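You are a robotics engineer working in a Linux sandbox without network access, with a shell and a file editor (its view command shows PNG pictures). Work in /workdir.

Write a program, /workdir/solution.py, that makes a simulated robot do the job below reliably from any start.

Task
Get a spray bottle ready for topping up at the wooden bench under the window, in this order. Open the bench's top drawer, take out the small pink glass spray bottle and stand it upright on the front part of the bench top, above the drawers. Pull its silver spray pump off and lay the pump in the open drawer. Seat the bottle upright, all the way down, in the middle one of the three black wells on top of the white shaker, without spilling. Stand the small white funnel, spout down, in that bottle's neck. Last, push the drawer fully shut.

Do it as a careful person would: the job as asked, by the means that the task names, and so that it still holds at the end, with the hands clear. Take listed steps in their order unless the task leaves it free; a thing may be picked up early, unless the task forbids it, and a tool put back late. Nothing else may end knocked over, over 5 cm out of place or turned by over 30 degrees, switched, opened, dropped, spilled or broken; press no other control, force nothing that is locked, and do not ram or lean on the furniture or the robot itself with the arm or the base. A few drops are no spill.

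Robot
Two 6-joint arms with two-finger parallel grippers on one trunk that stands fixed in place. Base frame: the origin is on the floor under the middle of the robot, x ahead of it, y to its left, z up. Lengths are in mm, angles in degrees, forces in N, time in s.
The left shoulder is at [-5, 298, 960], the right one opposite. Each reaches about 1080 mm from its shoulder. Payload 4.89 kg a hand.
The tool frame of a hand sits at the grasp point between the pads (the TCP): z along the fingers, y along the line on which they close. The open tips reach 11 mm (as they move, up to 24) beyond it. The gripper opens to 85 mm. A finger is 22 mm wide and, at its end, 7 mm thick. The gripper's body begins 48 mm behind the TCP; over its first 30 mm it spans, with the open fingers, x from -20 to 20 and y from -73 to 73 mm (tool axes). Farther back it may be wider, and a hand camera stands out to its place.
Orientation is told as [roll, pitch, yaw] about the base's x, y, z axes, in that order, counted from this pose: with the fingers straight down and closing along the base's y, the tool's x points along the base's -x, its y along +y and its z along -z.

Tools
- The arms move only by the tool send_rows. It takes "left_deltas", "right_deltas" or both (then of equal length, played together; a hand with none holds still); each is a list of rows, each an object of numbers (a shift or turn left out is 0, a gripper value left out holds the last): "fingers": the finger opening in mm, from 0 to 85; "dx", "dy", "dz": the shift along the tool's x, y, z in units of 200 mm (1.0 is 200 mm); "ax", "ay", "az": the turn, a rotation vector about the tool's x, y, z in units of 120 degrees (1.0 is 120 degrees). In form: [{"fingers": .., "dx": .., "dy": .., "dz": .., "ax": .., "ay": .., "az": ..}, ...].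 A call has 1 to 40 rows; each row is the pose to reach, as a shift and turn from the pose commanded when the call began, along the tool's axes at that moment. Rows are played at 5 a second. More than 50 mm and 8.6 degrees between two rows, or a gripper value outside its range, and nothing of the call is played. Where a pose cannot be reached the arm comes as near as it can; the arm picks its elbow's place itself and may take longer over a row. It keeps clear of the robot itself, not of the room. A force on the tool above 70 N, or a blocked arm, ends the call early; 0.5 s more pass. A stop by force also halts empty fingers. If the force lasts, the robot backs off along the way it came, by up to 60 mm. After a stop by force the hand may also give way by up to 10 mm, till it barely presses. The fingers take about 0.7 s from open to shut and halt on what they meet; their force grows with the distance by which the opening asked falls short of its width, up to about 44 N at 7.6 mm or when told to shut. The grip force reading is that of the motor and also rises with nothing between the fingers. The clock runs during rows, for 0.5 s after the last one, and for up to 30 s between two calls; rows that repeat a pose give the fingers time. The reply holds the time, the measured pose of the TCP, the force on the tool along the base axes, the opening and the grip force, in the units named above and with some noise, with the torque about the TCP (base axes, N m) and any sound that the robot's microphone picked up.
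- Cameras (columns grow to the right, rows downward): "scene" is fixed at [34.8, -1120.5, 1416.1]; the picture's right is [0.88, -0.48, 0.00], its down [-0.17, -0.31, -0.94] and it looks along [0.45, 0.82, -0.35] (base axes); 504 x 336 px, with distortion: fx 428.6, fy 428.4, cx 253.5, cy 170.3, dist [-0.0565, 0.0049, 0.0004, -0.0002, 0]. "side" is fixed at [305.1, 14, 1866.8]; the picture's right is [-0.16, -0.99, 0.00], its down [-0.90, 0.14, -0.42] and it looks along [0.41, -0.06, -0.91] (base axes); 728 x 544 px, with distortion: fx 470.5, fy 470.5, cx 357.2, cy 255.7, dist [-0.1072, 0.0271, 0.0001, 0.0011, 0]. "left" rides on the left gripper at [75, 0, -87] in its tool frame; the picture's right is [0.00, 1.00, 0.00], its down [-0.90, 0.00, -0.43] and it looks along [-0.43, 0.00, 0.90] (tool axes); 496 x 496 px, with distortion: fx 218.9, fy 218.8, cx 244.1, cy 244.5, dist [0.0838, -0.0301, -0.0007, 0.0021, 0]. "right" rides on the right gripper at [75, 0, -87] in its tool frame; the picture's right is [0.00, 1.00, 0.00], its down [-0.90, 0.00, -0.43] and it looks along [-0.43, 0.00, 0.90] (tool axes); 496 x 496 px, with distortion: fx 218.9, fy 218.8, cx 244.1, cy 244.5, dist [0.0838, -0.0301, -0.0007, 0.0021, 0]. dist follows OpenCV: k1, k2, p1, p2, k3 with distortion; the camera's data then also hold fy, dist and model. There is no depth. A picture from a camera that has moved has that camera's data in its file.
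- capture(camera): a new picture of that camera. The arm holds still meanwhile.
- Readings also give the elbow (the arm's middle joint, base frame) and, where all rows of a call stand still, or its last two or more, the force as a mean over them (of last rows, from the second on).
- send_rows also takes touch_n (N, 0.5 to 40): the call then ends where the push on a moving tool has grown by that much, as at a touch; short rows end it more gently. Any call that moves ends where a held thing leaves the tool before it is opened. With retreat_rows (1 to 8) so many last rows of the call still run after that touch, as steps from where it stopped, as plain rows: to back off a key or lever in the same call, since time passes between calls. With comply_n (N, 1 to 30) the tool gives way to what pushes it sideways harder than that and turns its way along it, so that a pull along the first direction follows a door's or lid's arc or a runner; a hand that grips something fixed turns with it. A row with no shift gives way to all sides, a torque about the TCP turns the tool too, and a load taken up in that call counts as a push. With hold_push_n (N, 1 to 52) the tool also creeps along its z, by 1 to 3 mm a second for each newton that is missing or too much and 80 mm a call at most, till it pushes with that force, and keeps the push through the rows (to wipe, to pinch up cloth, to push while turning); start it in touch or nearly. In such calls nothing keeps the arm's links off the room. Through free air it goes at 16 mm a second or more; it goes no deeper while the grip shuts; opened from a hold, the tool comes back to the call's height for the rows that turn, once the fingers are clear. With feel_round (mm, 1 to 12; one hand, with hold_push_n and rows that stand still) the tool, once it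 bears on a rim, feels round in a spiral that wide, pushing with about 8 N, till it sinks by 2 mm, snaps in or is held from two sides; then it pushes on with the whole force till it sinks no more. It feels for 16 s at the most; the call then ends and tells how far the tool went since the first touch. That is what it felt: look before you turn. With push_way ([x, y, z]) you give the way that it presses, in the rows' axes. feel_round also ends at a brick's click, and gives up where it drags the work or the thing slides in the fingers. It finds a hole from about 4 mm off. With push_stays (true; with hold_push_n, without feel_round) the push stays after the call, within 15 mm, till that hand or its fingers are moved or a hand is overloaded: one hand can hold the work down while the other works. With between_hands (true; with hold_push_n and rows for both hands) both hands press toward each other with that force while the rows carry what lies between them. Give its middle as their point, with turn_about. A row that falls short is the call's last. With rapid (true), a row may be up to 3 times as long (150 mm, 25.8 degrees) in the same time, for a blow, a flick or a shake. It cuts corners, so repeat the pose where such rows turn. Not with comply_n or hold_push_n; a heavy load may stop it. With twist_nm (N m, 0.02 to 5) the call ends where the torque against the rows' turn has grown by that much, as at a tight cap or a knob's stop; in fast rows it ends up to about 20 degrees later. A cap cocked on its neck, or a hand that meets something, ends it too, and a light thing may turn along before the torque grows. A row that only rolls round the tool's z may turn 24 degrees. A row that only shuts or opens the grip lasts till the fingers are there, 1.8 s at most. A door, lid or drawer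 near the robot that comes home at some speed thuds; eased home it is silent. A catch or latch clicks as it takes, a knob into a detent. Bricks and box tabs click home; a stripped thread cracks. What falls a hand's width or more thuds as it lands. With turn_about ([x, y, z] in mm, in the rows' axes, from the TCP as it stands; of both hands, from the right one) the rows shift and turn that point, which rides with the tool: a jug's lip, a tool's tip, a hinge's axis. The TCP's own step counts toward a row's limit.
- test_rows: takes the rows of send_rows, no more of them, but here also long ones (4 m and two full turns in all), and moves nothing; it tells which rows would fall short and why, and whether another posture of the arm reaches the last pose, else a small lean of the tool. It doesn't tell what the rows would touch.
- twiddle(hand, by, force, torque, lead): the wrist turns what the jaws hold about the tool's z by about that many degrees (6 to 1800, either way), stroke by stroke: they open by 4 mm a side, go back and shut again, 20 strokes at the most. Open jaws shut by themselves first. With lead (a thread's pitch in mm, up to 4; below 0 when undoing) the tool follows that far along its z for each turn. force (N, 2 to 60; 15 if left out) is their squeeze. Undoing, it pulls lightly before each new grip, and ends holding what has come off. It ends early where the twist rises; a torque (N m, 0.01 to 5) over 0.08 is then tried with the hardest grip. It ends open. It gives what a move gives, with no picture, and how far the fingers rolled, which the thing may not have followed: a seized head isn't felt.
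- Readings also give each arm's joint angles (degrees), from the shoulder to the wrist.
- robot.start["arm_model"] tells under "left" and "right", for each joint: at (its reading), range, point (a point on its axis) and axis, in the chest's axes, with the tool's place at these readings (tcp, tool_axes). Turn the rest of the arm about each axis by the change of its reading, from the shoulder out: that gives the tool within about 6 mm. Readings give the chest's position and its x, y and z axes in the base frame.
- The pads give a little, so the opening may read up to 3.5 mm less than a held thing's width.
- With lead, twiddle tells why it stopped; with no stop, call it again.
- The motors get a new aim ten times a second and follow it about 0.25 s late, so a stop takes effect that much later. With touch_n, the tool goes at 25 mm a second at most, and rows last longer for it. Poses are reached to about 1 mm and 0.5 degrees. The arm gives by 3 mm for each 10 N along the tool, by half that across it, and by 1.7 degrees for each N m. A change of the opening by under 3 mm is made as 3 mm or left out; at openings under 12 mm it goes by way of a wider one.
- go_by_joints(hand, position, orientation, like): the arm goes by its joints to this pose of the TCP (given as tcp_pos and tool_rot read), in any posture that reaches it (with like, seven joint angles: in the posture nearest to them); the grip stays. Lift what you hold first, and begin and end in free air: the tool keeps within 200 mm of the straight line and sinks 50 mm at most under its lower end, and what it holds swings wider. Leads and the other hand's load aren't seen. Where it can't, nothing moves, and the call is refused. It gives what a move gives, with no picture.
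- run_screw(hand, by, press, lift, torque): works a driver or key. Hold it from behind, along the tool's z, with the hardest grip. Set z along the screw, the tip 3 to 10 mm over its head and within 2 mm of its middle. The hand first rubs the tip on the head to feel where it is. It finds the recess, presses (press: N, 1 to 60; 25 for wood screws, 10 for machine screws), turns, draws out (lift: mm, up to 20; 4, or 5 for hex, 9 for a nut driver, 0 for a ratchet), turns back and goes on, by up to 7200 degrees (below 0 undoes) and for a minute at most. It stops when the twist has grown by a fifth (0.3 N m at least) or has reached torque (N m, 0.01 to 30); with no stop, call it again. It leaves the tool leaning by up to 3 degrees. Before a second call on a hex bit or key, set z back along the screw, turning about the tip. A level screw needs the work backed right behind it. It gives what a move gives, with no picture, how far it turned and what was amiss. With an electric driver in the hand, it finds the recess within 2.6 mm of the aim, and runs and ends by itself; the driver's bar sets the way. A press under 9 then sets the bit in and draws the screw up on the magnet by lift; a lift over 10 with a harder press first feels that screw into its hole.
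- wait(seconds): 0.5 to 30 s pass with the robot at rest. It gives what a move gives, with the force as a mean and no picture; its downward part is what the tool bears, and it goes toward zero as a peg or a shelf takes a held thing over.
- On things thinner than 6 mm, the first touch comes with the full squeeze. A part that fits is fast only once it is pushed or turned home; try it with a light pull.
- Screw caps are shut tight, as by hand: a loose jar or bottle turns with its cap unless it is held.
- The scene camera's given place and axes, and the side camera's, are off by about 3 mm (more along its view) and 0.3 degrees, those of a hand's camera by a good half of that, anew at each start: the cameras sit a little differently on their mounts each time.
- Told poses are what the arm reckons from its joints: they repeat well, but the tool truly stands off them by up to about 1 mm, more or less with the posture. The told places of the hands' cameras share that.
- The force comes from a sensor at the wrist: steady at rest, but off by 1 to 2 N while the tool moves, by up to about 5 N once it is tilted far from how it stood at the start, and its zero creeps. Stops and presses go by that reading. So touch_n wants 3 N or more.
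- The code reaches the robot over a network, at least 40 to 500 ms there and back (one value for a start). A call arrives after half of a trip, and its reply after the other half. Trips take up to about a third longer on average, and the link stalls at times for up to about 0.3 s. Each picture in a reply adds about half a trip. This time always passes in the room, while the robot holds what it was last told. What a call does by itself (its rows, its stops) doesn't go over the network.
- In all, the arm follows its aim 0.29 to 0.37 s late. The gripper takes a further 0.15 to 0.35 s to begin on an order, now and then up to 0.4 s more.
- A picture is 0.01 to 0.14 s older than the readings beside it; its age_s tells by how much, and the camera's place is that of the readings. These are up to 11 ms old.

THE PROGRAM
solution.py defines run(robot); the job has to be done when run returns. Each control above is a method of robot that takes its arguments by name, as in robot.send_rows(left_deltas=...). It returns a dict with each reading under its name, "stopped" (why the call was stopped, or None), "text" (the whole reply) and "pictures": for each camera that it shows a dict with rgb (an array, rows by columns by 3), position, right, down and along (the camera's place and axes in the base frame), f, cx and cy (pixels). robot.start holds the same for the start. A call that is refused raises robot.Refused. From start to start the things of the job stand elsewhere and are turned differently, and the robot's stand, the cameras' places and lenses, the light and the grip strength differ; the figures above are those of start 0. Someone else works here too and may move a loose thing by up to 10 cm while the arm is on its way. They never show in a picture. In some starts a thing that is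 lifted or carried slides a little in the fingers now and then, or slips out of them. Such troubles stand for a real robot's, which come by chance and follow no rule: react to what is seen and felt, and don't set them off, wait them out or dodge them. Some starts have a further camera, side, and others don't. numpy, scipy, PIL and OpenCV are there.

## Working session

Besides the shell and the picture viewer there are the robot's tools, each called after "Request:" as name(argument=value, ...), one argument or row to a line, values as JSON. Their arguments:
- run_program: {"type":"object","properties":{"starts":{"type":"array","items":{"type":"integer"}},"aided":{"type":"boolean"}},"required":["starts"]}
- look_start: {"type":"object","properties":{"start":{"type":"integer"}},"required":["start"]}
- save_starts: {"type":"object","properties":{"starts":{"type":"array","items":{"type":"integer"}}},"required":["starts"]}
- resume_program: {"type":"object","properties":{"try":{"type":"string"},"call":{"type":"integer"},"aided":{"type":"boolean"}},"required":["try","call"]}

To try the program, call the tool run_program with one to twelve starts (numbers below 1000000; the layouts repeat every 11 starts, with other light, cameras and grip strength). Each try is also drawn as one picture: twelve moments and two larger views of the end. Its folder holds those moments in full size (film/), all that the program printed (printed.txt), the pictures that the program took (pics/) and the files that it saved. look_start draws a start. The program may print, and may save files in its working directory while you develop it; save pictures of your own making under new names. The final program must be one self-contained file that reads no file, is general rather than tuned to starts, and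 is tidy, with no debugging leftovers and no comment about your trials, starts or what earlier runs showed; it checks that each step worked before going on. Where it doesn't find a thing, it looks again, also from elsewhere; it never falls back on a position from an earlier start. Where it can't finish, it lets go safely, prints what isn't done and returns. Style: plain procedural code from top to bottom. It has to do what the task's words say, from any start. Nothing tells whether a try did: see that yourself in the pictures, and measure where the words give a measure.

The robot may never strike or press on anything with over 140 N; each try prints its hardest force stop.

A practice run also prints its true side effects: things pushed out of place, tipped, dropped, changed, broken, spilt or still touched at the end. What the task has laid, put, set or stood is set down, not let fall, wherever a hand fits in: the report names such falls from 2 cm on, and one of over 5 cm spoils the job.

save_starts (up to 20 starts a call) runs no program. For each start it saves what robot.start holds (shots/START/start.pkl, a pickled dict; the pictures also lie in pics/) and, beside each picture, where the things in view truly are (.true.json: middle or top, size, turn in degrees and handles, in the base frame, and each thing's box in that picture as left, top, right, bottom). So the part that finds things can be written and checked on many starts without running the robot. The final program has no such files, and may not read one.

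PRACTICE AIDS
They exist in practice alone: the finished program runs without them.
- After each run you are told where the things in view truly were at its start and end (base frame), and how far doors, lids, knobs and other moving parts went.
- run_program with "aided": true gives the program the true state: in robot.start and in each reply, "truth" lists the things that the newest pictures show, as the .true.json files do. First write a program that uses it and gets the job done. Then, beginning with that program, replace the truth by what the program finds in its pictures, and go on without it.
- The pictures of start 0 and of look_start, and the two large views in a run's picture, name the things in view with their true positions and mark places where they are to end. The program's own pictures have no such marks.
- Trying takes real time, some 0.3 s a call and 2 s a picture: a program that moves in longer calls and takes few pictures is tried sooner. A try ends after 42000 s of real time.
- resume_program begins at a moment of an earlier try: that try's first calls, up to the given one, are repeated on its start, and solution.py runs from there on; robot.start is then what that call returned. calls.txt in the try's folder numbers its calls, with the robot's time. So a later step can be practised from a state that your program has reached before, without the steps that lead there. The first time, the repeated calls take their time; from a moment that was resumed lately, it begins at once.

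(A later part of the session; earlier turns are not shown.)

```bash
cd /workdir/dev; cat p3.py
```

```text
# ---------------------------------------------------------------- room for the hands

def drawer_front():
    """Where the inside of the open drawer begins."""
    return state["handle"][0] + HANDLE_TO_INSIDE


def obstacles(height):
    """Boxes (two corners each) that a hand has to keep clear of when it works at this height."""
    front, half = drawer_front(), DRAWER_HALF_WIDTH
    boxes = [((front - 22, -half - 35, 0), (front, half + 35, DRAWER_RIM)),
             ((front, half, 0), (0, half + 15, DRAWER_RIM)), ((front, -half - 15, 0), (0, -half, DRAWER_RIM))]
    if height < BENCH_TOP:
        return boxes + [((0, -999, BENCH_UNDERSIDE), (999, 999, BENCH_TOP)),
                        ((15, -999, BENCH_TOP), (999, 999, BENCH_TOP + 95))]
    if "bottle" in state:
        boxes.append((state["bottle"] - (20, 20, 0), state["bottle"] + (20, 20, BOTTLE_HEIGHT)))
    if "well" in state:
        x, y, _ = state["well"]
        boxes.append(((x - 36, y - 89, 0), (x + 36, y + 89, RACK_TOP)))
        if height < SHAKER_TOP:
            boxes.append(((x - 110, y - 120, 0), (x + 110, y + 120, SHAKER_TOP)))
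    return boxes


def hand_balls(hand, places, axes, width):
    """Middles and radii of balls that cover a gripper, its camera and the arm's wrist, at each pose."""
    balls = [(0, 0, -80, 40), (0, 0, -120, 40), (0, 0, -170, 42), (0, 0, -242, 55), (75, 0, -100, 30),
             (-36, 0, -100, 26), (-36, 0, -130, 26)]
    for side in (-1, 1):
        balls += [(0, side * (width / 2 + 5), 8, 14), (0, side * (width / 2 + 10), -15, 14),
                  (0, side * (width * 0.35 + 26), -35, 17), (0, side * (width * 0.15 + 43), -58, 20)]
    balls = np.array(balls, float)
    middles = places[:, None] + np.einsum("...ij,kj->...ki", axes, balls[:, :3])
    wrist = middles[:, 3]
    leftward = unit(np.cross(UP, wrist - in_bench_frame(SHOULDERS[hand])))
    backward = unit(np.cross(leftward, axes[..., 2]))
    outward = leftward * np.sign(SHOULDERS[hand][1])
    joints = [wrist + back * backward + out * outward for back, out in ((80, 0), (145, 0), (100, 90), (100, 165))]
    return np.concatenate([middles, np.stack(joints, 1)], 1), np.r_[balls[:, 3], [46] * 4]


def hand_room(hand, places, axes, width):
    """The gap that a hand at each of these poses leaves to the obstacles."""
    middles, radii = hand_balls(hand, places, axes, width)
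    boxes = obstacles(places[:, 2].min())
    return np.min([length(middles - np.clip(middles, *box)) - radii for box in boxes], axis=(0, 2))


def roomiest(hand, part, middle, choices):
    """Of these tool axes, the first with ample room on the way in to a part, or else the one with most."""
    paths = [middle - np.arange(10, 100, 20)[:, None] * axes[:, 2] for axes in choices]
    rooms = [min(15, hand_room(hand, path, axes, GRIPS[part][2]).min()) for path, axes in zip(paths, choices)]
    check(max(rooms) > -6, f"there is no room to take the {part}")
    return choices[np.argmax(rooms)]


# ---------------------------------------------------------------- finding and taking things

def surface(name):
    """The places of a surface on which a thing may be."""
    if name == "drawer":
        return np.arange(drawer_front() + 10, 40, 3), around(0, DRAWER_HALF_WIDTH - 10, 3), DRAWER_FLOOR
    if name == "shaker":
        return near(np.r_[state["well"][:2], SHAKER_TOP], 115)
    return np.arange(6, 240, 3), around({"bench middle": 90, "bench left": 350}[name], 180, 3), BENCH_TOP


def survey(robot, hand, places, sides=(-80, 0, 80)):
    """Three views of a surface from above."""
    x, y, z = min(np.mean(places[0]) + 5, 30), np.mean(places[1]), places[2] + 248
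    return [look_from(robot, hand, (x + 30 * (i % 2), y + side, z), aim(0, 90), 85) for i, side in enumerate(sides)]


def find(robot, hand, part, score, surfaces):
    """Point and axis of a thing that stands or lies on one of these surfaces."""
    least_standing, least_lying = LEAST_SCORES[part]
    for sides in ((-80, 0, 80), (130, 40, -130)):
        for places in map(surface, surfaces):
            views = survey(robot, hand, places, sides)
            if least_standing:
                point, value = standing(score, views, places)
                if value > least_standing:
                    return point, UP
            point, axis, value = lying(score, views, places, part)
            if value > least_lying:
                return point, axis
    raise Trouble(f"the {part} is not seen")


def hover(robot, hand, part, score, point, pose_for):
    """Come to rest over a standing thing, following it if it has been moved; gives its point."""
    for _ in range(4):
        views = [look_from(robot, hand, *pose_for(point), GRIPS[part][2])]
        before, (point, value) = point, standing(score, views, near(point, 110))
        check(value > LEAST_SCORES[part][0], f"the {part} is no longer where it was seen")
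        if length(point - before) < 8:
            return point
    raise Trouble(f"the {part} does not stay in one place")


def take_lying(robot, hand, part, score, point, axis):
    """Pick up a thing that lies on its side."""
    along, height, _, turn, best_pitch = LYING[part]
    for look_again in (True, True, False):
        middle, heading = point + along * axis, heading_of(axis) + turn
        axes = roomiest(hand, part, middle, [aim(heading, pitch) for pitch in (best_pitch, 90)])
        pitch = np.degrees(np.arccos(axes[:, 2] @ way(heading)))
        if abs((heading_of(pose(hand)[1][:, 1]) - heading + 90) % 360 - 180) > 20 or pose(hand)[0][2] > middle[2] + 150:
            rise(robot, hand, 1100)
            go(robot, hand, np.r_[middle[:2], max(1100, middle[2] + 150)])
            turn_to(robot, hand, heading, pitch)
        go(robot, hand, middle - 100 * axes[:, 2], axes, GRIPS[part][2], touch_n=10)
        if look_again:
            point, axis, value = lying(score, [look(robot, hand)], near(middle - height * UP, 110), part)
            check(value > LEAST_SCORES[part][1] - 0.05, f"the {part} is no longer where it was seen")
    tips = 25 * np.sin(np.radians(pitch)) + 11 * abs(np.cos(np.radians(pitch)))
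    go(robot, hand, middle + axes[:, 2] * (tips - height) / axes[2, 2], step=8, touch_n=8)
    take(robot, hand, part)
    note_load(hand, point, axis)
    rise(robot, hand, max(1020, middle[2] + 150))
    turn_to(robot, hand, 0, pitch)


# ---------------------------------------------------------------- the drawer

def set_camera(robot, hand):
    """See how a hand's camera truly sits, by the pads of its own fingers."""
    state["mounts"][hand] = np.zeros(3)
    grip(robot, hand, 85)
    for _ in range(2):
        view, shifts = look(robot, hand, hiding=()), lattice(around(0, 7, 1), around(0, 5, 1), around(0, 9, 1))
        shift, value = best_fit(lambda shifts: pads_score(view, *pose(hand), shifts), shifts, (0.5, 0.5, 0.5))
        if value > 0.5:
            state["mounts"][hand] = shift
            return
        park(robot, hand)


def find_bench(robot):
    """Find the top drawer's handle and set the bench frame by it."""
    state.update(origin=np.zeros(3), turn=np.eye(3))
    for hand in HANDS:
        set_camera(robot, hand)
    park(robot, "right")
    poses = lattice(np.arange(420, 850, 4), np.arange(-550, 250, 8), HANDLE_HEIGHT, around(0, 12, 6))
    views = [look_from(robot, "left", (440, 0, 1180), aim(0, 80))]
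    for place in ((420, -200, 1120), (480, 150, 1200), (460, -280, 1200)):
        views = [views[-1], look_from(robot, "left", place, aim(0, 75))]
        found, value = best_fit(lambda poses: handle_score(views, poses), poses, (2, 2, 0, 0.5))
        if value > 0.5:
            break
    check(value > 0.5, "the top drawer's handle is not seen")
    ahead = way(found[3])
    state["turn"] = np.column_stack([ahead, np.cross(UP, ahead), UP])
    state["origin"] = np.r_[found[:2], 0] + HANDLE_OVERHANG * ahead
    state["handle"] = in_bench_frame(found[:3])
    see_handle(robot)
    state["origin"] = state["origin"] + (state["handle"][0] + HANDLE_OVERHANG) * ahead
    state["handle"][0] = -HANDLE_OVERHANG


def handle_grip():
    """Place and axes of the left tool on the handle."""
    axes = tool_axes(way(0, 50) + (0, -0.36, 0), way(90))
    return state["handle"] + (0, 15, 0) - 8 * axes[:, 2], axes


def see_handle(robot):
    """From just in front of the handle, see how far out it stands."""
    (x, y, z), (place, axes) = state["handle"], handle_grip()
    if pose("left")[0][1] > 350:
        go(robot, "left", (min(x + 60, -120), 150, 1120), aim(0, 90))
    for offset in ((-20, 0, 30), (-50, 30, 90), (-20, -40, 130)):
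        views = [look_from(robot, "left", place - 80 * axes[:, 2] + offset, axes, GRIPS["handle"][2])]
        poses = lattice(around(x, 45, 3), around(y, 12, 4), z, 0)
        found, value = best_fit(lambda poses: handle_score(views, poses, edge=False), poses, (1, 1, 0, 0))
        if value > 0.5:
            state["handle"] = np.array([found[0], y, z])
            return
    raise Trouble("the drawer's handle is not seen")


def take_handle(robot):
    see_handle(robot)
    place, axes = handle_grip()
    go(robot, "left", place - 40 * axes[:, 2], axes)
    go(robot, "left", place, axes, step=8, touch_n=12)
    take(robot, "left", "handle")


def slide_drawer(robot, goal, **options):
    """Move the handle along the runners and keep track of it; gives why that was stopped, if it was."""
    start = pose("left")[0]
    try:
        return move(robot, "left", start + (goal - state["handle"][0], 0, 0), **options)
    finally:
        state["handle"] = state["handle"] + (pose("left")[0][0] - start[0], 0, 0)


def leave_handle(robot):
    release(robot, "left")
    back_off(robot, "left", 50)
    see_handle(robot)


def open_drawer(robot):
    goal = max(-HANDLE_OVERHANG - DRAWER_PULL, NEAREST_HANDLE - state["origin"][0])
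    take_handle(robot)
    slide_drawer(robot, goal, step=10, comply_n=10)
    leave_handle(robot)
    check(state["handle"][0] < goal + 20, "the drawer did not come out far enough")
    move(robot, "left", state["handle"] + (-20, 200, 285))
    park(robot, "left")


def shut_drawer(robot):
    shut = -HANDLE_OVERHANG
    take_handle(robot)
    if state["handle"][0] < shut - 20:
        slide_drawer(robot, shut - 10, step=10, comply_n=10)
    for _ in range(6):
        stopped = slide_drawer(robot, state["handle"][0] + 24, step=0.7, touch_n=15)
        if stopped and state["handle"][0] > shut - 4:
            break
    leave_handle(robot)
    check(state["handle"][0] > shut - 2, "the drawer is not fully shut")
    park(robot, "left")


# ---------------------------------------------------------------- the bottle

def over_bottle(foot):
    """The plainest pose over the bottle from which it can be taken."""
    choices = [aim(heading, pitch) for heading in (0, -45, 45, -90, 90, 150) for pitch in (80, 90, 65, 55)]
    axes = roomiest("right", "bottle", foot + 44 * UP, choices)
    return foot + 44 * UP - 90 * axes[:, 2], axes


def take_from_above(robot, foot):
    along = pose("right")[1][:, 2]
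    place = foot + 44 * UP - 10 * along
    go(robot, "right", place - 70 * along)
    go(robot, "right", place, step=10, touch_n=8)
    take(robot, "right", "bottle")
    note_load("right", foot, UP)


def take_from_side(robot, score, foot, heading, height):
    """Take the standing bottle with the right hand, at this height over its foot."""
    axes = aim(heading, 24)
    place = foot + height * UP - 10 * axes[:, 2]
    go(robot, "right", foot - 110 * way(heading, 30) + 85 * UP, aim(heading, 45), 70)
    views = [look_from(robot, "right", place - 60 * axes[:, 2], axes)]
    check(standing(score, views, near(foot, 6))[1] > 0.17, "the bottle is no longer where it was seen")
    go(robot, "right", place, axes, step=10, touch_n=8)
    take(robot, "right", "bottle")
    note_load("right", foot, UP)


def lift_bottle(robot, height):
    """Raise the bottle that the right hand holds until its foot is at this height at least."""
    rise(robot, "right", pose("right")[0][2] + height - load_pose("right")[0][2])


def set_down(robot, hand, floor):
    """Lower the bottle until it stands on a floor of this height, and let go of it."""
    gap = lower(robot, hand, pose(hand)[0][2] + floor - load_pose(hand)[0][2], 12)
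    check(gap < (8 if floor == WELL_FLOOR else 25), "the bottle did not come all the way down")
    release(robot, hand)


def stand_at_front(robot):
    """Stand the bottle that the right hand holds near the bench's front edge."""
    own_axis = state["in hand"]["right"][1]
    like = aim(10, np.degrees(np.arctan2(-own_axis[2], -own_axis[0])))
    if load_pose("right")[0][0] > 170:
        lift_bottle(robot, RACK_TOP + 22)
        bring(robot, "right", np.r_[FRONT_SPOT[:2], RACK_TOP + 22], UP, like, step=GENTLY)
    lift_bottle(robot, BENCH_TOP + 35)
    bring(robot, "right", FRONT_SPOT + 30 * UP, UP, like, step=GENTLY)
    set_down(robot, "right", BENCH_TOP)
    state["bottle"] = FRONT_SPOT
    back_off(robot, "right", 80)
    rise(robot, "right", BENCH_TOP + 130)


def bottle_at_front(robot, score):
    """See to it that the bottle stands at the front of the bench, under the right hand; gives its foot."""
    for _ in range(4):
        if "bottle" in state:
            foot, axis = state.pop("bottle"), UP
        else:
            foot, axis = find(robot, "right", "bottle", score, ("drawer", "bench middle", "bench left"))
        if axis[2] < 0.9:
            take_lying(robot, "right", "bottle", score, foot, axis)
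        else:
            foot = hover(robot, "right", "bottle", score, foot, over_bottle)
            if np.all(np.abs(foot - FRONT_SPOT) < (15, 45, 1)):
                state["bottle"] = foot
                return foot
            take_from_above(robot, foot)
        stand_at_front(robot)
    raise Trouble("the bottle does not stay at the front of the bench")


def stand_bottle(robot):
    bottle_at_front(robot, closed_bottle_score)


def find_well(robot):
    """The middle of the floor of the rack's middle well."""
    for y in (60, 220, -100):
        views = [look_from(robot, "right", (130, y, 1200), aim(0, 70), 85)]
        poses = lattice(np.arange(150, 430, 4), around(y, 220, 4), RACK_TOP, around(0, 10, 10))
        found, value = best_fit(lambda poses: rack_score(views, poses), poses, (2, 2, 0, 2))
        if value > 0.45:
            views.append(look_from(robot, "right", found[:3] + (-70, 0, 130), aim(0, 65)))
            found, value = refine(lambda poses: rack_score(views, poses), found, (2, 2, 0, 1))
            go(robot, "right", (90, found[1], 1150), aim(0, 70))
            if value > 0.45:
                return np.r_[found[:2], WELL_FLOOR]
    raise Trouble("the shaker's wells are not seen")


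def watch_well(robot):
    """Bring the left hand's camera to where it sees the middle well from the side."""
    axes = aim(-42, 32)
    place = state["well"] + BOTTLE_HEIGHT * UP - 225 * way(-58, 24) - axes @ CAMERA_IN_TOOL
    go(robot, "left", place + (-60, 40, 30), axes, 20)
    go(robot, "left", place, axes)


def stop_watching(robot):
    go_by(robot, "left", (-60, 40, 30))
    park(robot, "left")


def well_views(robot):
    """Two close views of the middle well from the right hand, which then parks."""
    views = [look_from(robot, "right", state["well"] + 165 * UP - 55 * way(heading), aim(heading, 50), 70)
             for heading in (35, -20)]
    park(robot, "right")
    return views


def bottle_seated(robot):
    """Whether the bottle is seen standing on the floor of the middle well; notes just where."""
    well = state["well"]
    foot, value = standing(open_bottle_score, well_views(robot), [around(middle, 10.5, 1.5) for middle in well])
    seated = value > 0.22 and np.all(np.abs(foot - well) < (8, 8, 5))
    if seated:
        state["bottle"] = np.r_[foot[:2], WELL_FLOOR]
    return seated


def seat_bottle(robot):
    if "well" not in state:
        state["well"] = find_well(robot)
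    elif bottle_seated(robot):
        return
    over_well = np.r_[state["well"][:2], RACK_TOP + 22]
    take_from_side(robot, open_bottle_score, bottle_at_front(robot, open_bottle_score), 10, 54)
    watch_well(robot)
    lift_bottle(robot, over_well[2])
    bring(robot, "right", over_well, UP, step=GENTLY)
    foot, axis, value = held(open_bottle_score, [look(robot, hand) for hand in HANDS], "right")
    check(value > 0.2, "the bottle is not seen in the right hand")
    if length(foot - over_well) > 4:
        note_load("right", foot, axis)
        bring(robot, "right", over_well, UP, step=GENTLY)
    set_down(robot, "right", WELL_FLOOR)
    go_by(robot, "right", 10 * UP - 60 * pose("right")[1][:, 2], step=12)
    stop_watching(robot)
    check(bottle_seated(robot), "the bottle is not seen seated in the middle well")


# ---------------------------------------------------------------- the pump

def pump_spot(views):
    """Place and axes of the left tool that leave the pump and the fingers most room between the drawer's caps."""
    caps, values = peaks(lambda foot: round_edges(views, CAP, foot), lattice(*surface("drawer")), 7)
    gaps = KDTree(caps[values > 0.4 * np.median(values[:10]), :2])
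    discs = [(-5, 0, 14), (11, 0, 8)] + [(-along, 0, 3) for along in range(17, 72, 9)]  # x, y, radius
    discs += [(along, side * across, 10) for along, across in ((-10, 20), (6, 21), (14, 25)) for side in (-1, 1)]
    discs = np.array(discs, float)
    poses = lattice(np.arange(drawer_front(), -60, 4), around(20, 130, 4), DRAWER_FLOOR + 26, range(60, 111, 10))
    poses = poses.reshape(-1, 4)
    middles = placed(discs * (1, 1, 0), poses)[..., :2]
    to_caps = (gaps.query(middles)[0] - 12.5 - discs[:, 2]).min(-1)
    to_walls = np.minimum(DRAWER_HALF_WIDTH - np.abs(middles[..., 1]), middles[..., 0] - drawer_front()).min(-1)
    axes = aim(poses[:, 3], LYING["pump"][-1])
    on_the_way = [hand_room("left", poses[:, :3] + up * UP, axes, GRIPS["pump"][2]) - 8 for up in range(0, 160, 25)]
    room = np.min([to_caps, to_walls - 15, *on_the_way], axis=0)
    best = room.argmax()
    check(room[best] > 2, "no free place for the pump is seen in the drawer")
    return poses[best, :3], axes[best]


def pull_pump(robot, foot):
    """The right hand holds the bottle low down while the left one pulls the pump up by its collar."""
    take_from_side(robot, closed_bottle_score, foot, 35, 24)
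    axes = aim(-90, 35)
    place = foot + 77 * UP - 11 * axes[:, 2]
    go(robot, "left", place - 70 * axes[:, 2] + 60 * UP, axes, GRIPS["collar"][2])
    go(robot, "left", place - 45 * axes[:, 2], axes)
    go(robot, "left", place, axes, step=8, touch_n=10)
    note_load("left", foot, UP)
    take(robot, "left", "collar")
    for height, step in ((20, 2), (85, GENTLY)):
        go(robot, "left", place + height * UP, step=step)
        check(not lost("right"), "the bottle came up with the pump")
    state["loads"]["left"] = "pump"
    go(robot, "left", (-80, 150, place[2] + 80), step=25)
    set_down(robot, "right", BENCH_TOP)
    back_off(robot, "right", 70)
    park(robot, "right")


def lay_pump(robot, place, axes):
    rise(robot, "left", 1020)
    go(robot, "left", (-110, 100, 1020), aim(0, 90))
    go(robot, "left", place + 220 * UP, axes)
    go(robot, "left", place + 40 * UP, step=20, touch_n=10)
    check(lower(robot, "left", place[2], 12) < 12, "the pump did not come down on the drawer's floor")
    release(robot, "left")
    go_by(robot, "left", 60 * UP, step=12)
    go_by(robot, "left", 160 * UP)


def move_pump(robot):
    """Bring the pump into the drawer: from the bottle or, if it has slipped, from wherever it lies."""
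    if not state["loads"]["left"]:
        state["pump spot"] = pump_spot(survey(robot, "right", surface("drawer")))
        foot = bottle_at_front(robot, bottle_score)
        views = [look(robot, "right")]
        if closed_bottle_score(views, foot[None]) > open_bottle_score(views, foot[None]):
            pull_pump(robot, foot)
        else:
            park(robot, "right")
            point, axis = find(robot, "left", "pump", pump_score, ("drawer", "bench middle", "bench left"))
            if point[2] > BENCH_TOP:
                take_lying(robot, "left", "pump", pump_score, point, axis)
    if state["loads"]["left"]:
        lay_pump(robot, *state["pump spot"])
        find(robot, "left", "pump", pump_score, ["drawer"])
    park(robot, "left")


# ---------------------------------------------------------------- the funnel

def tab_heading(views, mouth):
    """Which way the tab on the rim of the standing funnel points."""
    poses = lattice(*mouth, range(0, 360, 4)).reshape(-1, 4)
    inner = [(x, y, 1) for x in (27, 30) for y in (-1.5, 1.5)]
    outer = [(x, y, 1) for x in (27, 30) for y in (-9, 9)]
    return poses[colour_match(views, "white", lambda eye: (placed(inner, poses), placed(outer, poses))).argmax(), 3]


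def take_standing_funnel(robot, mouth):
    """Take the funnel by its spout, with its tab away from where the other hand will take hold."""
    mouth = hover(robot, "left", "spout", funnel_score, mouth, lambda point: (point + 135 * UP, aim(0, 85)))
    views = [look(robot, "left")]
    tab = way(tab_heading(views, mouth))
    choices = [aim(heading, 72) for heading in (0, -30, 30, -60, 55, -90, 90) if way(heading) @ tab > -0.6]
    axes = roomiest("left", "spout", mouth + 41 * UP, choices)
    views.append(look_from(robot, "left", mouth + 40 * UP - 60 * axes[:, 2], axes))
    found, value = standing(funnel_score, views[1:], near(mouth, 30))
    check(value > 0.4 and length(found - mouth) < 8, "the funnel is no longer where it was seen")
    mouth = standing(funnel_score, views, near(mouth, 6))[0]
    go(robot, "left", mouth + 41 * UP - 14 * axes[:, 2], axes, step=8, touch_n=8)
    take(robot, "left", "spout")
    note_load("left", mouth, UP)
    rise(robot, "left", max(1020, mouth[2] + 125))


def hand_over(robot):
    """The left hand holds the funnel level; the right one pinches its wall, which keeps it round."""
    along_fingers = state["in hand"]["left"][1][2] < -0.5
    giving, level = aim(90, 155) if along_fingers else tool_axes(way(0, 8), way(90)), way(90, -7)
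    go(robot, "left", (75, 260, max(1030, pose("left")[0][2])), aim(0, 90))
    bring(robot, "left", MEETING + (0, 20, 30), level, giving)
    bring(robot, "left", MEETING, level)
    go(robot, "right", MEETING + (-30, -130, 150), tool_axes(way(90, 60), way(180)), 22)
    go(robot, "right", MEETING + (0, -75, 60), tool_axes(way(90, 28), way(180)))
    mouth, axis, value = held(funnel_score, [look(robot, hand) for hand in HANDS], "left")
    check(value > 0.4, "the funnel is not seen in the left hand")
    note_load("left", mouth, axis)
    top = tool_axes(axis, UP)[:, 0]
    cos, sin = np.cos(np.radians(FUNNEL_SLANT)), np.sin(np.radians(FUNNEL_SLANT))
    inward, outward = cos * axis - sin * top, sin * axis + cos * top
    place = mouth + FUNNEL_RADIUS * top - 14 * inward - 1.3 * outward
    go(robot, "right", place - 25 * inward, tool_axes(inward, np.cross(top, axis)))
    go(robot, "right", place, step=8)
    take(robot, "right", "funnel")
    note_load("right", mouth, axis)
    release(robot, "left")
    back_off(robot, "left", 70)
    park(robot, "left")


def camera_error(view, foot):
    """How far a view's camera is off to the side, going by where it shows the mouth of the bottle."""
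    sideways = tool_axes(foot + BOTTLE_HEIGHT * UP - view["origin"], UP)[:, :2].T
    shift, _ = best_fit(lambda shifts: open_bottle_score([view], foot + shifts @ sideways),
                        lattice(around(0, 8, 1), around(0, 8, 1)), (0.5, 0.5))
    shift, value = refine(lambda shifts: mouth_score([view], foot + shifts @ sideways), shift, (0.5, 0.5))
    check(value > 0.2, "the bottle's mouth is not seen")
    return shift @ sideways


def see_spout(robot, errors):
    """See how the funnel sits in the right hand; gives where the tip of its spout is."""
    views = [look(robot, hand, hiding=()) for hand in HANDS]
    views = [dict(view, origin=view["origin"] - error) for view, error in zip(views, errors)]
    mouth, axis, value = held(hanging_funnel_score, views, "right")
    check(value > 0.25, "the funnel is not seen in the right hand")
    note_load("right", mouth, axis)
    return mouth + FUNNEL_LENGTH * axis


def insert_funnel(robot):
    """Guide the spout into the neck, with both hands' cameras looking on."""
    foot = state["bottle"]
    neck = foot + BOTTLE_HEIGHT * UP
    on_neck = neck + FUNNEL_LENGTH * UP
    rise(robot, "right", pose("right")[0][2] + 60)
    bring(robot, "right", on_neck + (-150, 0, 25), -UP, tool_axes(way(25, 90 - FUNNEL_SLANT), way(-65)), step=25)
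    watch_well(robot)
    bring(robot, "right", on_neck + 18 * UP, -UP, step=20)
    errors = [camera_error(look(robot, hand), foot) for hand in HANDS]
    see_spout(robot, errors)
    for _ in range(3):
        bring(robot, "right", on_neck + 6 * UP, -UP, step=12)
        miss = see_spout(robot, errors) - neck
        if length(miss[:2]) < 1.5:
            break
    check(length(miss[:2]) < 3, "the spout does not come over the neck")
    go_by(robot, "right", 4 * UP - miss)
    level = pose("right")[0] - 4 * UP
    for depth in (8, SPOUT_IN_NECK):
        move(robot, "right", level - depth * UP, step=3, touch_n=4)
        miss = see_spout(robot, errors) - (neck - depth * UP)
        check(length(miss[:2]) < 6 and miss[2] < 6, "the spout did not go into the neck")
    release(robot, "right")
    back_off(robot, "right", 45)
    stop_watching(robot)


def funnel_in_neck(robot):
    """Whether the funnel is seen standing in the bottle's neck, where it may lean a little."""
    views, neck, above = well_views(robot), state["bottle"] + BOTTLE_HEIGHT * UP, FUNNEL_LENGTH - SPOUT_IN_NECK

    def score(shifts):
        axis = unit(np.c_[shifts[:, 3:], np.full(len(shifts), -above)])
        return round_edges(views, CONE, neck + shifts[:, :3] - above * axis, axis)

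    shifts, value = best_fit(score, lattice(*[around(0, reach, 1.5) for reach in (3, 3, 3, 6, 6)]), [1] * 5)
    return value > 0.48 and length(shifts[:3]) < 8 and length(shifts[3:]) < 8


def place_funnel(robot):
    if not any(state["loads"].values()):
        if "funnel taken" in state and funnel_in_neck(robot):
            return
        mouth, axis = find(robot, "left", "spout", funnel_score, ("bench left", "bench middle", "drawer", "shaker"))
        if axis[2] < 0.9:
            take_lying(robot, "left", "spout", funnel_score, mouth, axis)
        else:
            take_standing_funnel(robot, mouth)
    if state["loads"]["left"]:
        hand_over(robot)
    state["funnel taken"] = True
    insert_funnel(robot)
    check(funnel_in_neck(robot), "the funnel is not seen standing in the neck")


# ---------------------------------------------------------------- the job

def recover(robot):
    """After a mishap: put the bottle down, keep hold of the pump or funnel, and park the empty hands."""
    loads = state["loads"]
    if loads["right"] == "bottle" and lost("right") and opening("right") > 10:  # it may hang by its neck or pump
        loads["right"] = None
        lower(robot, "right", (DRAWER_FLOOR if pose("right")[0][0] < 0 else BENCH_TOP) + 70)
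        loads["right"] = "bottle"
    for hand in HANDS:
        if lost(hand) or loads[hand] == "handle":
            release(robot, hand)
    for hand in HANDS:
        if loads[hand] == "bottle" and abs(load_pose(hand)[0][2] - BENCH_TOP) > 5:
            stand_at_front(robot)
        elif loads[hand] in ("bottle", "collar"):
            set_down(robot, hand, BENCH_TOP)
        place, axes = pose(hand)
        if not loads[hand] and length(place - in_bench_frame(PARKING[hand])) > 20:
            move(robot, hand, place - 60 * axes[:, 2] + 5 * UP, step=15)
            park(robot, hand)


def put_aside(robot, hand):
    """Lay whatever a hand still holds on the free front part of the bench."""
    rise(robot, hand, 1150)
    move(robot, hand, (60, 190, 1150))
    move(robot, hand, (60, 190, BENCH_TOP + 100), touch_n=6)
    lower(robot, hand, BENCH_TOP + 25, 5)
    release(robot, hand)
    park(robot, hand)


def let_go(robot):
    for hand in HANDS:
        try:
            recover(robot)
            if state["loads"][hand]:
                put_aside(robot, hand)
        except Trouble as trouble:
            print(f"While letting go: {trouble}.")


def carry_out(robot, job, step):
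    """Do a step of the job, starting it anew after each mishap; gives whether it is done."""
    for attempt in range(ATTEMPTS):
        try:
            if attempt:
                recover(robot)
            step(robot)
            return True
        except Trouble as trouble:
            print(f"While trying to {job}: {trouble}.")
    return False


def run(robot):
    state.update(readings=dict(robot.start), mounts={}, loads=dict.fromkeys(HANDS))
    state["in hand"] = {}
    steps = [("find the drawer", find_bench), ("open the drawer", open_drawer),
             ("stand the bottle on the bench", stand_bottle), ("lay the pump in the drawer", move_pump),
             ("seat the bottle in the shaker", seat_bottle), ("stand the funnel in the bottle", place_funnel),
             ("shut the drawer", shut_drawer)]
    for number, (job, step) in enumerate(steps):
        if not carry_out(robot, job, step):
            let_go(robot)
            print("Not done: " + "; ".join(job for job, _ in steps[number:]) + ".")
            return
    print("The bottle is ready for topping up.")
```

```bash
cd /workdir/dev; cat tail.py; cat key.sh; cat pre.py; cat show.py; cat lv.py; ls ../runs | tail -20; ls ../runs/023_start16 | head -30
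```

```text
# ---- dev logging
import sys, pickle, time
np.set_printoptions(precision=1, suppress=True, linewidth=200)
_log = {'n': 0, 'pics': 0}; HOOKS = []; PRESET = {}; SKIP = []; STOP = []
import builtins
def print(*a):
    t = ' '.join(str(x) for x in a)
    with open('log.txt', 'a') as f: f.write(t + '\n')
    if not (t[:1].isdigit() or t.startswith('    =')) or 'crack' in t or 'thud' in t: builtins.print(_log['n'], t[:150] if not t[:1].isdigit() else t[:50] + ' ' + t[50:][-60:])
def _who(k=2):
    f = sys._getframe(k); names = []
    while f and f.f_code.co_name != 'run':
        if f.f_code.co_name not in ('<lambda>', '<listcomp>', '<genexpr>', 'send', 'move', 'go', 'go_by', 'look', 'look_from', '_fit', '_wrap', 'bring', 'grip', '_carry', 'carry_out'): names.append(f.f_code.co_name)
        f = f.f_back
    return '<'.join(names[:3])
def _truth(r):
    out = []
    for t in r.get('truth', []):
        if t['name'] in ('funnel', 'spray pump', 'spray flacon'):
            c = in_bench_frame(t['centre'])
            if min(length(c[:2] - p) for p in ((60, -120), (129, -173), (60, 550), (39, 687))) > 14 or t['name'] == 'funnel': out.append(f"{t['name'][-6:]} {c} y{t['yaw']} t{t['tilt']}")
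        elif 'handles' in t and 'top closure' in t['name'] and 'handle' in _who(3): out.append(f"handle {in_bench_frame(t['handles'][0])} now {t['now']}")
        elif 'well' in t['name'] and 'well' in _who(3): out.append(f"well {in_bench_frame(t['top'])}")
    return ' | '.join(out)
def _gap(r):
    old = state['readings']; state['readings'] = dict(old, **r)
    (a, ra), (b, rb) = [hand_balls(h, pose(h)[0][None], pose(h)[1], opening(h)) for h in HANDS]
    state['readings'] = old
    g = (length(a[0][:, None] - b[0][None]) - ra[:, None] - rb[None]).min()
    return f" GAP {g:.0f}" if g < 25 else ''
class _Proxy:
    def __init__(s, robot): s.r = robot; s.start = robot.start; s.Refused = robot.Refused
    def __getattr__(s, k): return getattr(s.r, k)
    def send_rows(s, **kw):
        for hook in HOOKS: hook(s.r, kw)
        r = s.r.send_rows(**kw); _log['n'] += 1; h = 'left' if 'left_deltas' in kw else 'right'; o = 'right' if h == 'left' else 'left'
        x = [l[:200] for l in r['text'].split('\n') if l and not l.startswith(('left_', 'right_', 'chest', 't:')) and 'joints allow' not in l]
        print(f"{_log['n']} {_who()} {h[0]} t{r['t']} {in_bench_frame(r[h + '_tcp_pos'])} F{np.array(r[h + '_wrist_force'])} w{r[h + '_gripper_width']}/{r[h + '_gripper_force']}"
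              + (f" other F{np.array(r[o + '_wrist_force'])} w{r[o + '_gripper_width']}/{r[o + '_gripper_force']}" if r[o + '_gripper_width'] < 80 else '') + (f" >> {x}" if x else '') + _gap(r))
        return r
    def capture(s, camera):
        r = s.r.capture(camera=camera); _log['n'] += 1
        print(f"{_log['n']} {_who()} PIC {camera} {_truth(r)}")
        pic = dict(r['pictures'][camera]); pic['rgb'] = cv2.imencode('.png', np.ascontiguousarray(pic['rgb']))[1]
        with open('views.pkl', 'ab') as f:
            pickle.dump(dict(n=_log['n'], who=_who(), cam=camera, pic=pic, truth=r.get('truth'), mounts=state['mounts'], origin=state['origin'], turn=state['turn'],
                             hands=[(*pose(h), opening(h)) for h in ('left', 'right')]), f)
        return r
def _wrap(name, fmt):
    inner = globals()[name]
    def _fit(*a, **k):
        t = time.time(); r = inner(*a, **k)
        if not (name in ('refine', 'best_fit') and sys._getframe(1).f_code.co_name in ('<genexpr>', 'held', 'lying')): print(f"    = {name} {_who()} {fmt(r)} ({time.time() - t:.1f}s)")
        return r
    globals()[name] = _fit
for _n in ('best_fit', 'refine'): _wrap(_n, lambda r: f"{r[0]} score {r[1]:.2f}")
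for _n in ('held', 'lying'): _wrap(_n, lambda r: f"{r[0]} axis {np.round(r[1], 3).tolist()} score {r[2]:.2f}")
_wrap('pump_spot', lambda r: f'{r[0]} {heading_of(r[1][:, 1]) - 90:.0f}'); _wrap('tab_heading', str)
_co = carry_out
def _carry(robot, job, step):
    if PRESET: state.update(PRESET); PRESET.clear()
    if step.__name__ in SKIP: return True
    ok = _co(robot, job, step)
    with open('state_' + step.__name__ + '.pkl', 'wb') as f: pickle.dump(dict({k: v for k, v in state.items() if k != 'readings'}, n=_log['n']), f)
    if step.__name__ in STOP: SKIP.extend(['open_drawer', 'stand_bottle', 'move_pump', 'seat_bottle', 'place_funnel', 'shut_drawer'])
    return ok
carry_out = _carry
_run = run
def run(robot): _run(_Proxy(robot))
#!/bin/bash
# key.sh RUN pattern
for f in /workdir/runs/$1*/log.txt; do echo "== $(basename $(dirname $f))"; grep -E "$2" $f | sed -E 's/<[a-z_<]+//; s/ t[0-9]+\.[0-9]//; s/ \([0-9.]+s\)//; s/ +/ /g; s/stopped in row [0-9]+ \([a-z]+ hand\): the force on the tool changed.*/TOUCH/' | cut -c1-${3:-170}; done
import sys,glob,pickle,numpy as np
# pre.py RUN LASTDONESTEP [extra python]
order=['find_bench','open_drawer','stand_bottle','move_pump','seat_bottle','place_funnel','shut_drawer']
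st=pickle.load(open(glob.glob(f'/workdir/runs/{sys.argv[1]}*/state_{sys.argv[2]}.pkl')[0],'rb'))
print('call',st.pop('n'),file=sys.stderr)
with np.printoptions(precision=8,suppress=True): print("\nfrom numpy import array\nPRESET.update(%r)\nSKIP+=%r"%(st,order[:order.index(sys.argv[2])+1]))
for x in sys.argv[3:]: print(x)
from lv import *
import sys
run=sys.argv[1]; E=load(run); ns=[int(a) for a in sys.argv[3:]]; sc=float(sys.argv[2])
ims=[]
for e in E:
    if e['n'] in ns or not ns:
        im=cv2.imdecode(e['pic']['rgb'],1); c=np.zeros((496,496,3),np.uint8); c[:im.shape[0],:496]=im[:496,:496]; im=cv2.resize(c,None,fx=sc,fy=sc,interpolation=cv2.INTER_AREA if sc<1 else cv2.INTER_CUBIC)
        cv2.putText(im,f"{e['n']} {e['cam']} {e['who'][:22]}",(3,12),0,.4,(0,255,0)); ims.append(im)
k=int(2000//ims[0].shape[1]); ims+=[ims[0]*0]*(-len(ims)%k if len(ims)>k else 0)
save('m.png',np.vstack([np.hstack(ims[i:i+k]) for i in range(0,len(ims),k)]))
from t import *
def load(run):
    out=[]
    with open(glob.glob(f'/workdir/runs/{run}*/views.pkl')[0],'rb') as f:
        while True:
            try: out.append(dict(pickle.load(f),start=int(run.split('start')[1].split('_')[0])))
            except EOFError: return out
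_M={}
def mount(start,h):
    if (start,h) not in _M:
        S=pickle.load(open(f'../shots/{start}/start.pkl','rb')); p=S['pictures'][h]
        turn=Rotation.from_euler('xyz',S[h+'_tool_rot'],degrees=True).as_matrix()@np.diag([-1,1,-1])
        v=make_view(p,np.array(p['position']),np.array([p['right'],p['down'],p['along']]),[])
        _M[start,h]=best_fit(lambda s:pads_score(v,np.array(S[h+'_tcp_pos']),turn,s),lattice(around(0,7,1),around(0,5,1),around(0,9,1)),(.5,.5,.5))[0]
    return _M[start,h]
def view(e,cal=True):
    p=dict(e['pic']); p['rgb']=cv2.imdecode(p['rgb'],1)
    v=make_view(p,(np.array(p['position'])-e['origin'])@e['turn'],np.array([p['right'],p['down'],p['along']])@e['turn'],e['hands']); v['rgb']=p['rgb']
    if cal and e['cam']!='scene': v['origin']=v['origin']+e['hands'][e['cam']=='right'][1]@(e['mounts'][e['cam']] if 'mounts' in e else mount(e['start'],e['cam']))
    return v
def true(e,name,key='centre'):
    return [((np.array(t[key],float).reshape(-1)[:3]-e['origin'])@e['turn'],t) for t in e['truth'] or [] if t['name']==name]
018_start8
018_start9
019_start0
019_start1
019_start2
019_start3
019_start4
019_start6
020_start6
021_start11
021_start12
021_start13
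021_start14
022_start13
023_start15
023_start16
023_start17
023_start18
023_start19
023_start24
calls.txt
film
film.png
log.txt
pics
printed.txt
solution.py
state_find_bench.pkl
state_move_pump.pkl
state_open_drawer.pkl
state_place_funnel.pkl
state_seat_bottle.pkl
state_stand_bottle.pkl
views.pkl
```

```bash
cd /workdir/dev; awk '$1>=112 && $1<=147 || /^    =/ && p {p=($1>=112&&$1<=147)||p; print} $1+0>147{p=0}' ../runs/023_start16/log.txt | sed -E 's/<[a-z_<]+//; s/ \([0-9.]+s\)//; s/ +/ /g' | cut -c1-190 | tail -60; python show.py 023_start16 1 121 123 125 127 129 141 143 145
```

```text
112 well_views r t316.3 [ 238.2 110.1 1149. ] F[-0.1 -0.7 0.4] w70.0/0.0
113 well_views PIC right flacon [ 289.3 90.6 1021. ] y-169.0 t0 | well [289.3 90.6 984. ] | funnel [ 91.6 398.5 926. ] y7.0 t0
114 park r t319.0 [ 79.7 110. 1148.9] F[ 0.7 -0.2 0.2] w70.0/0.0
115 park r t324.0 [-232.7 -406.7 1249.7] F[-0.5 0. 0.7] w85.2/0.2
 = best_fit standing [289.8 90.4 984.2] score 0.39
116 survey l t327.7 [ 30.6 270.7 1147.5] F[-0.4 0.3 -0.1] w85.2/0.0
117 survey PIC left flacon [ 289.3 90.6 1021. ] y-169.0 t0 | funnel [ 91.6 398.5 926. ] y7.0 t0
118 survey l t330.0 [ 60.1 350.2 1148.4] F[-0.8 0.1 0.1] w85.2/0.1
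119 survey PIC left flacon [ 289.3 90.6 1021. ] y-169.0 t0 | funnel [ 91.6 398.5 926. ] y7.0 t0
120 survey l t332.4 [ 29.3 429.9 1147.8] F[-0.6 0.4 0.3] w85.2/0.1
121 survey PIC left flacon [ 289.3 90.6 1021. ] y-169.0 t0 | funnel [ 91.6 398.5 926. ] y7.0 t0
 = best_fit standing [ 89.5 394.5 900. ] score 0.52
122 hover l t335.6 [ 89.4 394. 1035.2] F[-0.4 0. 0.6] w40.0/0.0
123 hover PIC left flacon [ 289.3 90.6 1021. ] y-169.0 t0 | funnel [ 91.6 398.5 926. ] y7.0 t0
 = best_fit standing [167.5 475.5 900. ] score 0.55
124 hover l t338.3 [ 167.1 475.5 1034.6] F[ 0. 0.3 -0.2] w40.0/0.1
125 hover PIC left flacon [ 289.3 90.6 1021. ] y-169.0 t0 | funnel [ 91.6 398.5 926. ] y7.0 t0
 = best_fit standing [ 54.9 580.2 900. ] score 0.45
126 hover l t341.2 [ 54.5 579.9 1035.7] F[-0.5 -0.3 0.4] w40.0/0.1
127 hover PIC left flacon [ 289.3 90.6 1021. ] y-169.0 t0 | funnel [ 91.6 398.5 926. ] y7.0 t0
 = best_fit standing [ 95. 541.8 900. ] score 0.50
128 hover l t343.1 [ 95.4 541.3 1034.6] F[-1.2 0.4 0.3] w40.0/0.1
129 hover PIC left flacon [ 289.3 90.6 1021. ] y-169.0 t0 | funnel [ 91.6 398.5 926. ] y7.0 t0
 = best_fit standing [ 75.9 561.9 900. ] score 0.45
130 recover l t346.0 [ 89.7 541.8 1099.3] F[-0.3 0.4 0.3] w40.0/0.1
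131 park l t349.6 [-229. 433.7 1201.3] F[-0.5 0.8 -0.3] w85.2/0.0
132 survey l t352.8 [ 28.7 269.4 1147.5] F[-0.6 0.1 0.3] w85.2/0.0
133 survey PIC left flacon [ 289.3 90.6 1021. ] y-169.0 t0 | funnel [ 91.6 398.5 926. ] y7.0 t0
134 survey l t355.1 [ 60.5 349.6 1148.4] F[-0.8 0.1 0.2] w85.2/0.1
135 survey PIC left flacon [ 289.3 90.6 1021. ] y-169.0 t0 | funnel [ 91.6 398.5 926. ] y7.0 t0
136 survey l t357.5 [ 30.2 430. 1147.8] F[-1.1 0. 0.2] w85.2/0.1
137 survey PIC left flacon [ 289.3 90.6 1021. ] y-169.0 t0 | funnel [ 91.6 398.5 926. ] y7.0 t0
 = best_fit standing [ 89.5 395. 900. ] score 0.52
138 hover l t360.6 [ 89.4 395.2 1034.8] F[-0.1 0.3 0.4] w40.0/0.1
139 hover PIC left flacon [ 289.3 90.6 1021. ] y-169.0 t0 | funnel [ 91.6 398.5 926. ] y7.0 t0
 = best_fit standing [167.5 475.8 900. ] score 0.57
140 hover l t363.3 [ 167.4 476. 1035.3] F[-0.2 0.4 0.3] w40.0/0.0
141 hover PIC left flacon [ 289.3 90.6 1021. ] y-169.0 t0 | funnel [ 91.6 398.5 926. ] y7.0 t0
 = best_fit standing [ 54.8 580.4 900. ] score 0.44
142 hover l t366.2 [ 54.3 579.3 1034.9] F[0. 0.4 0.3] w40.0/0.0
143 hover PIC left flacon [ 289.3 90.6 1021. ] y-169.0 t0 | funnel [ 91.6 398.5 926. ] y7.0 t0
 = best_fit standing [ 94.8 542.1 900. ] score 0.51
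144 hover l t368.1 [ 94.8 542.4 1034.9] F[-0.5 0.2 0.4] w40.0/0.1
145 hover PIC left flacon [ 289.3 90.6 1021. ] y-169.0 t0 | funnel [ 91.6 398.5 926. ] y7.0 t0
 = best_fit standing [ 76.2 561.4 900. ] score 0.46
146 recover l t371.0 [ 89.8 542.7 1099.8] F[-0.1 0. -0.1] w40.0/0.1
147 park l t374.6 [-229.5 432.7 1199.2] F[-0.3 -0.1 -0.2] w85.2/0.1
```

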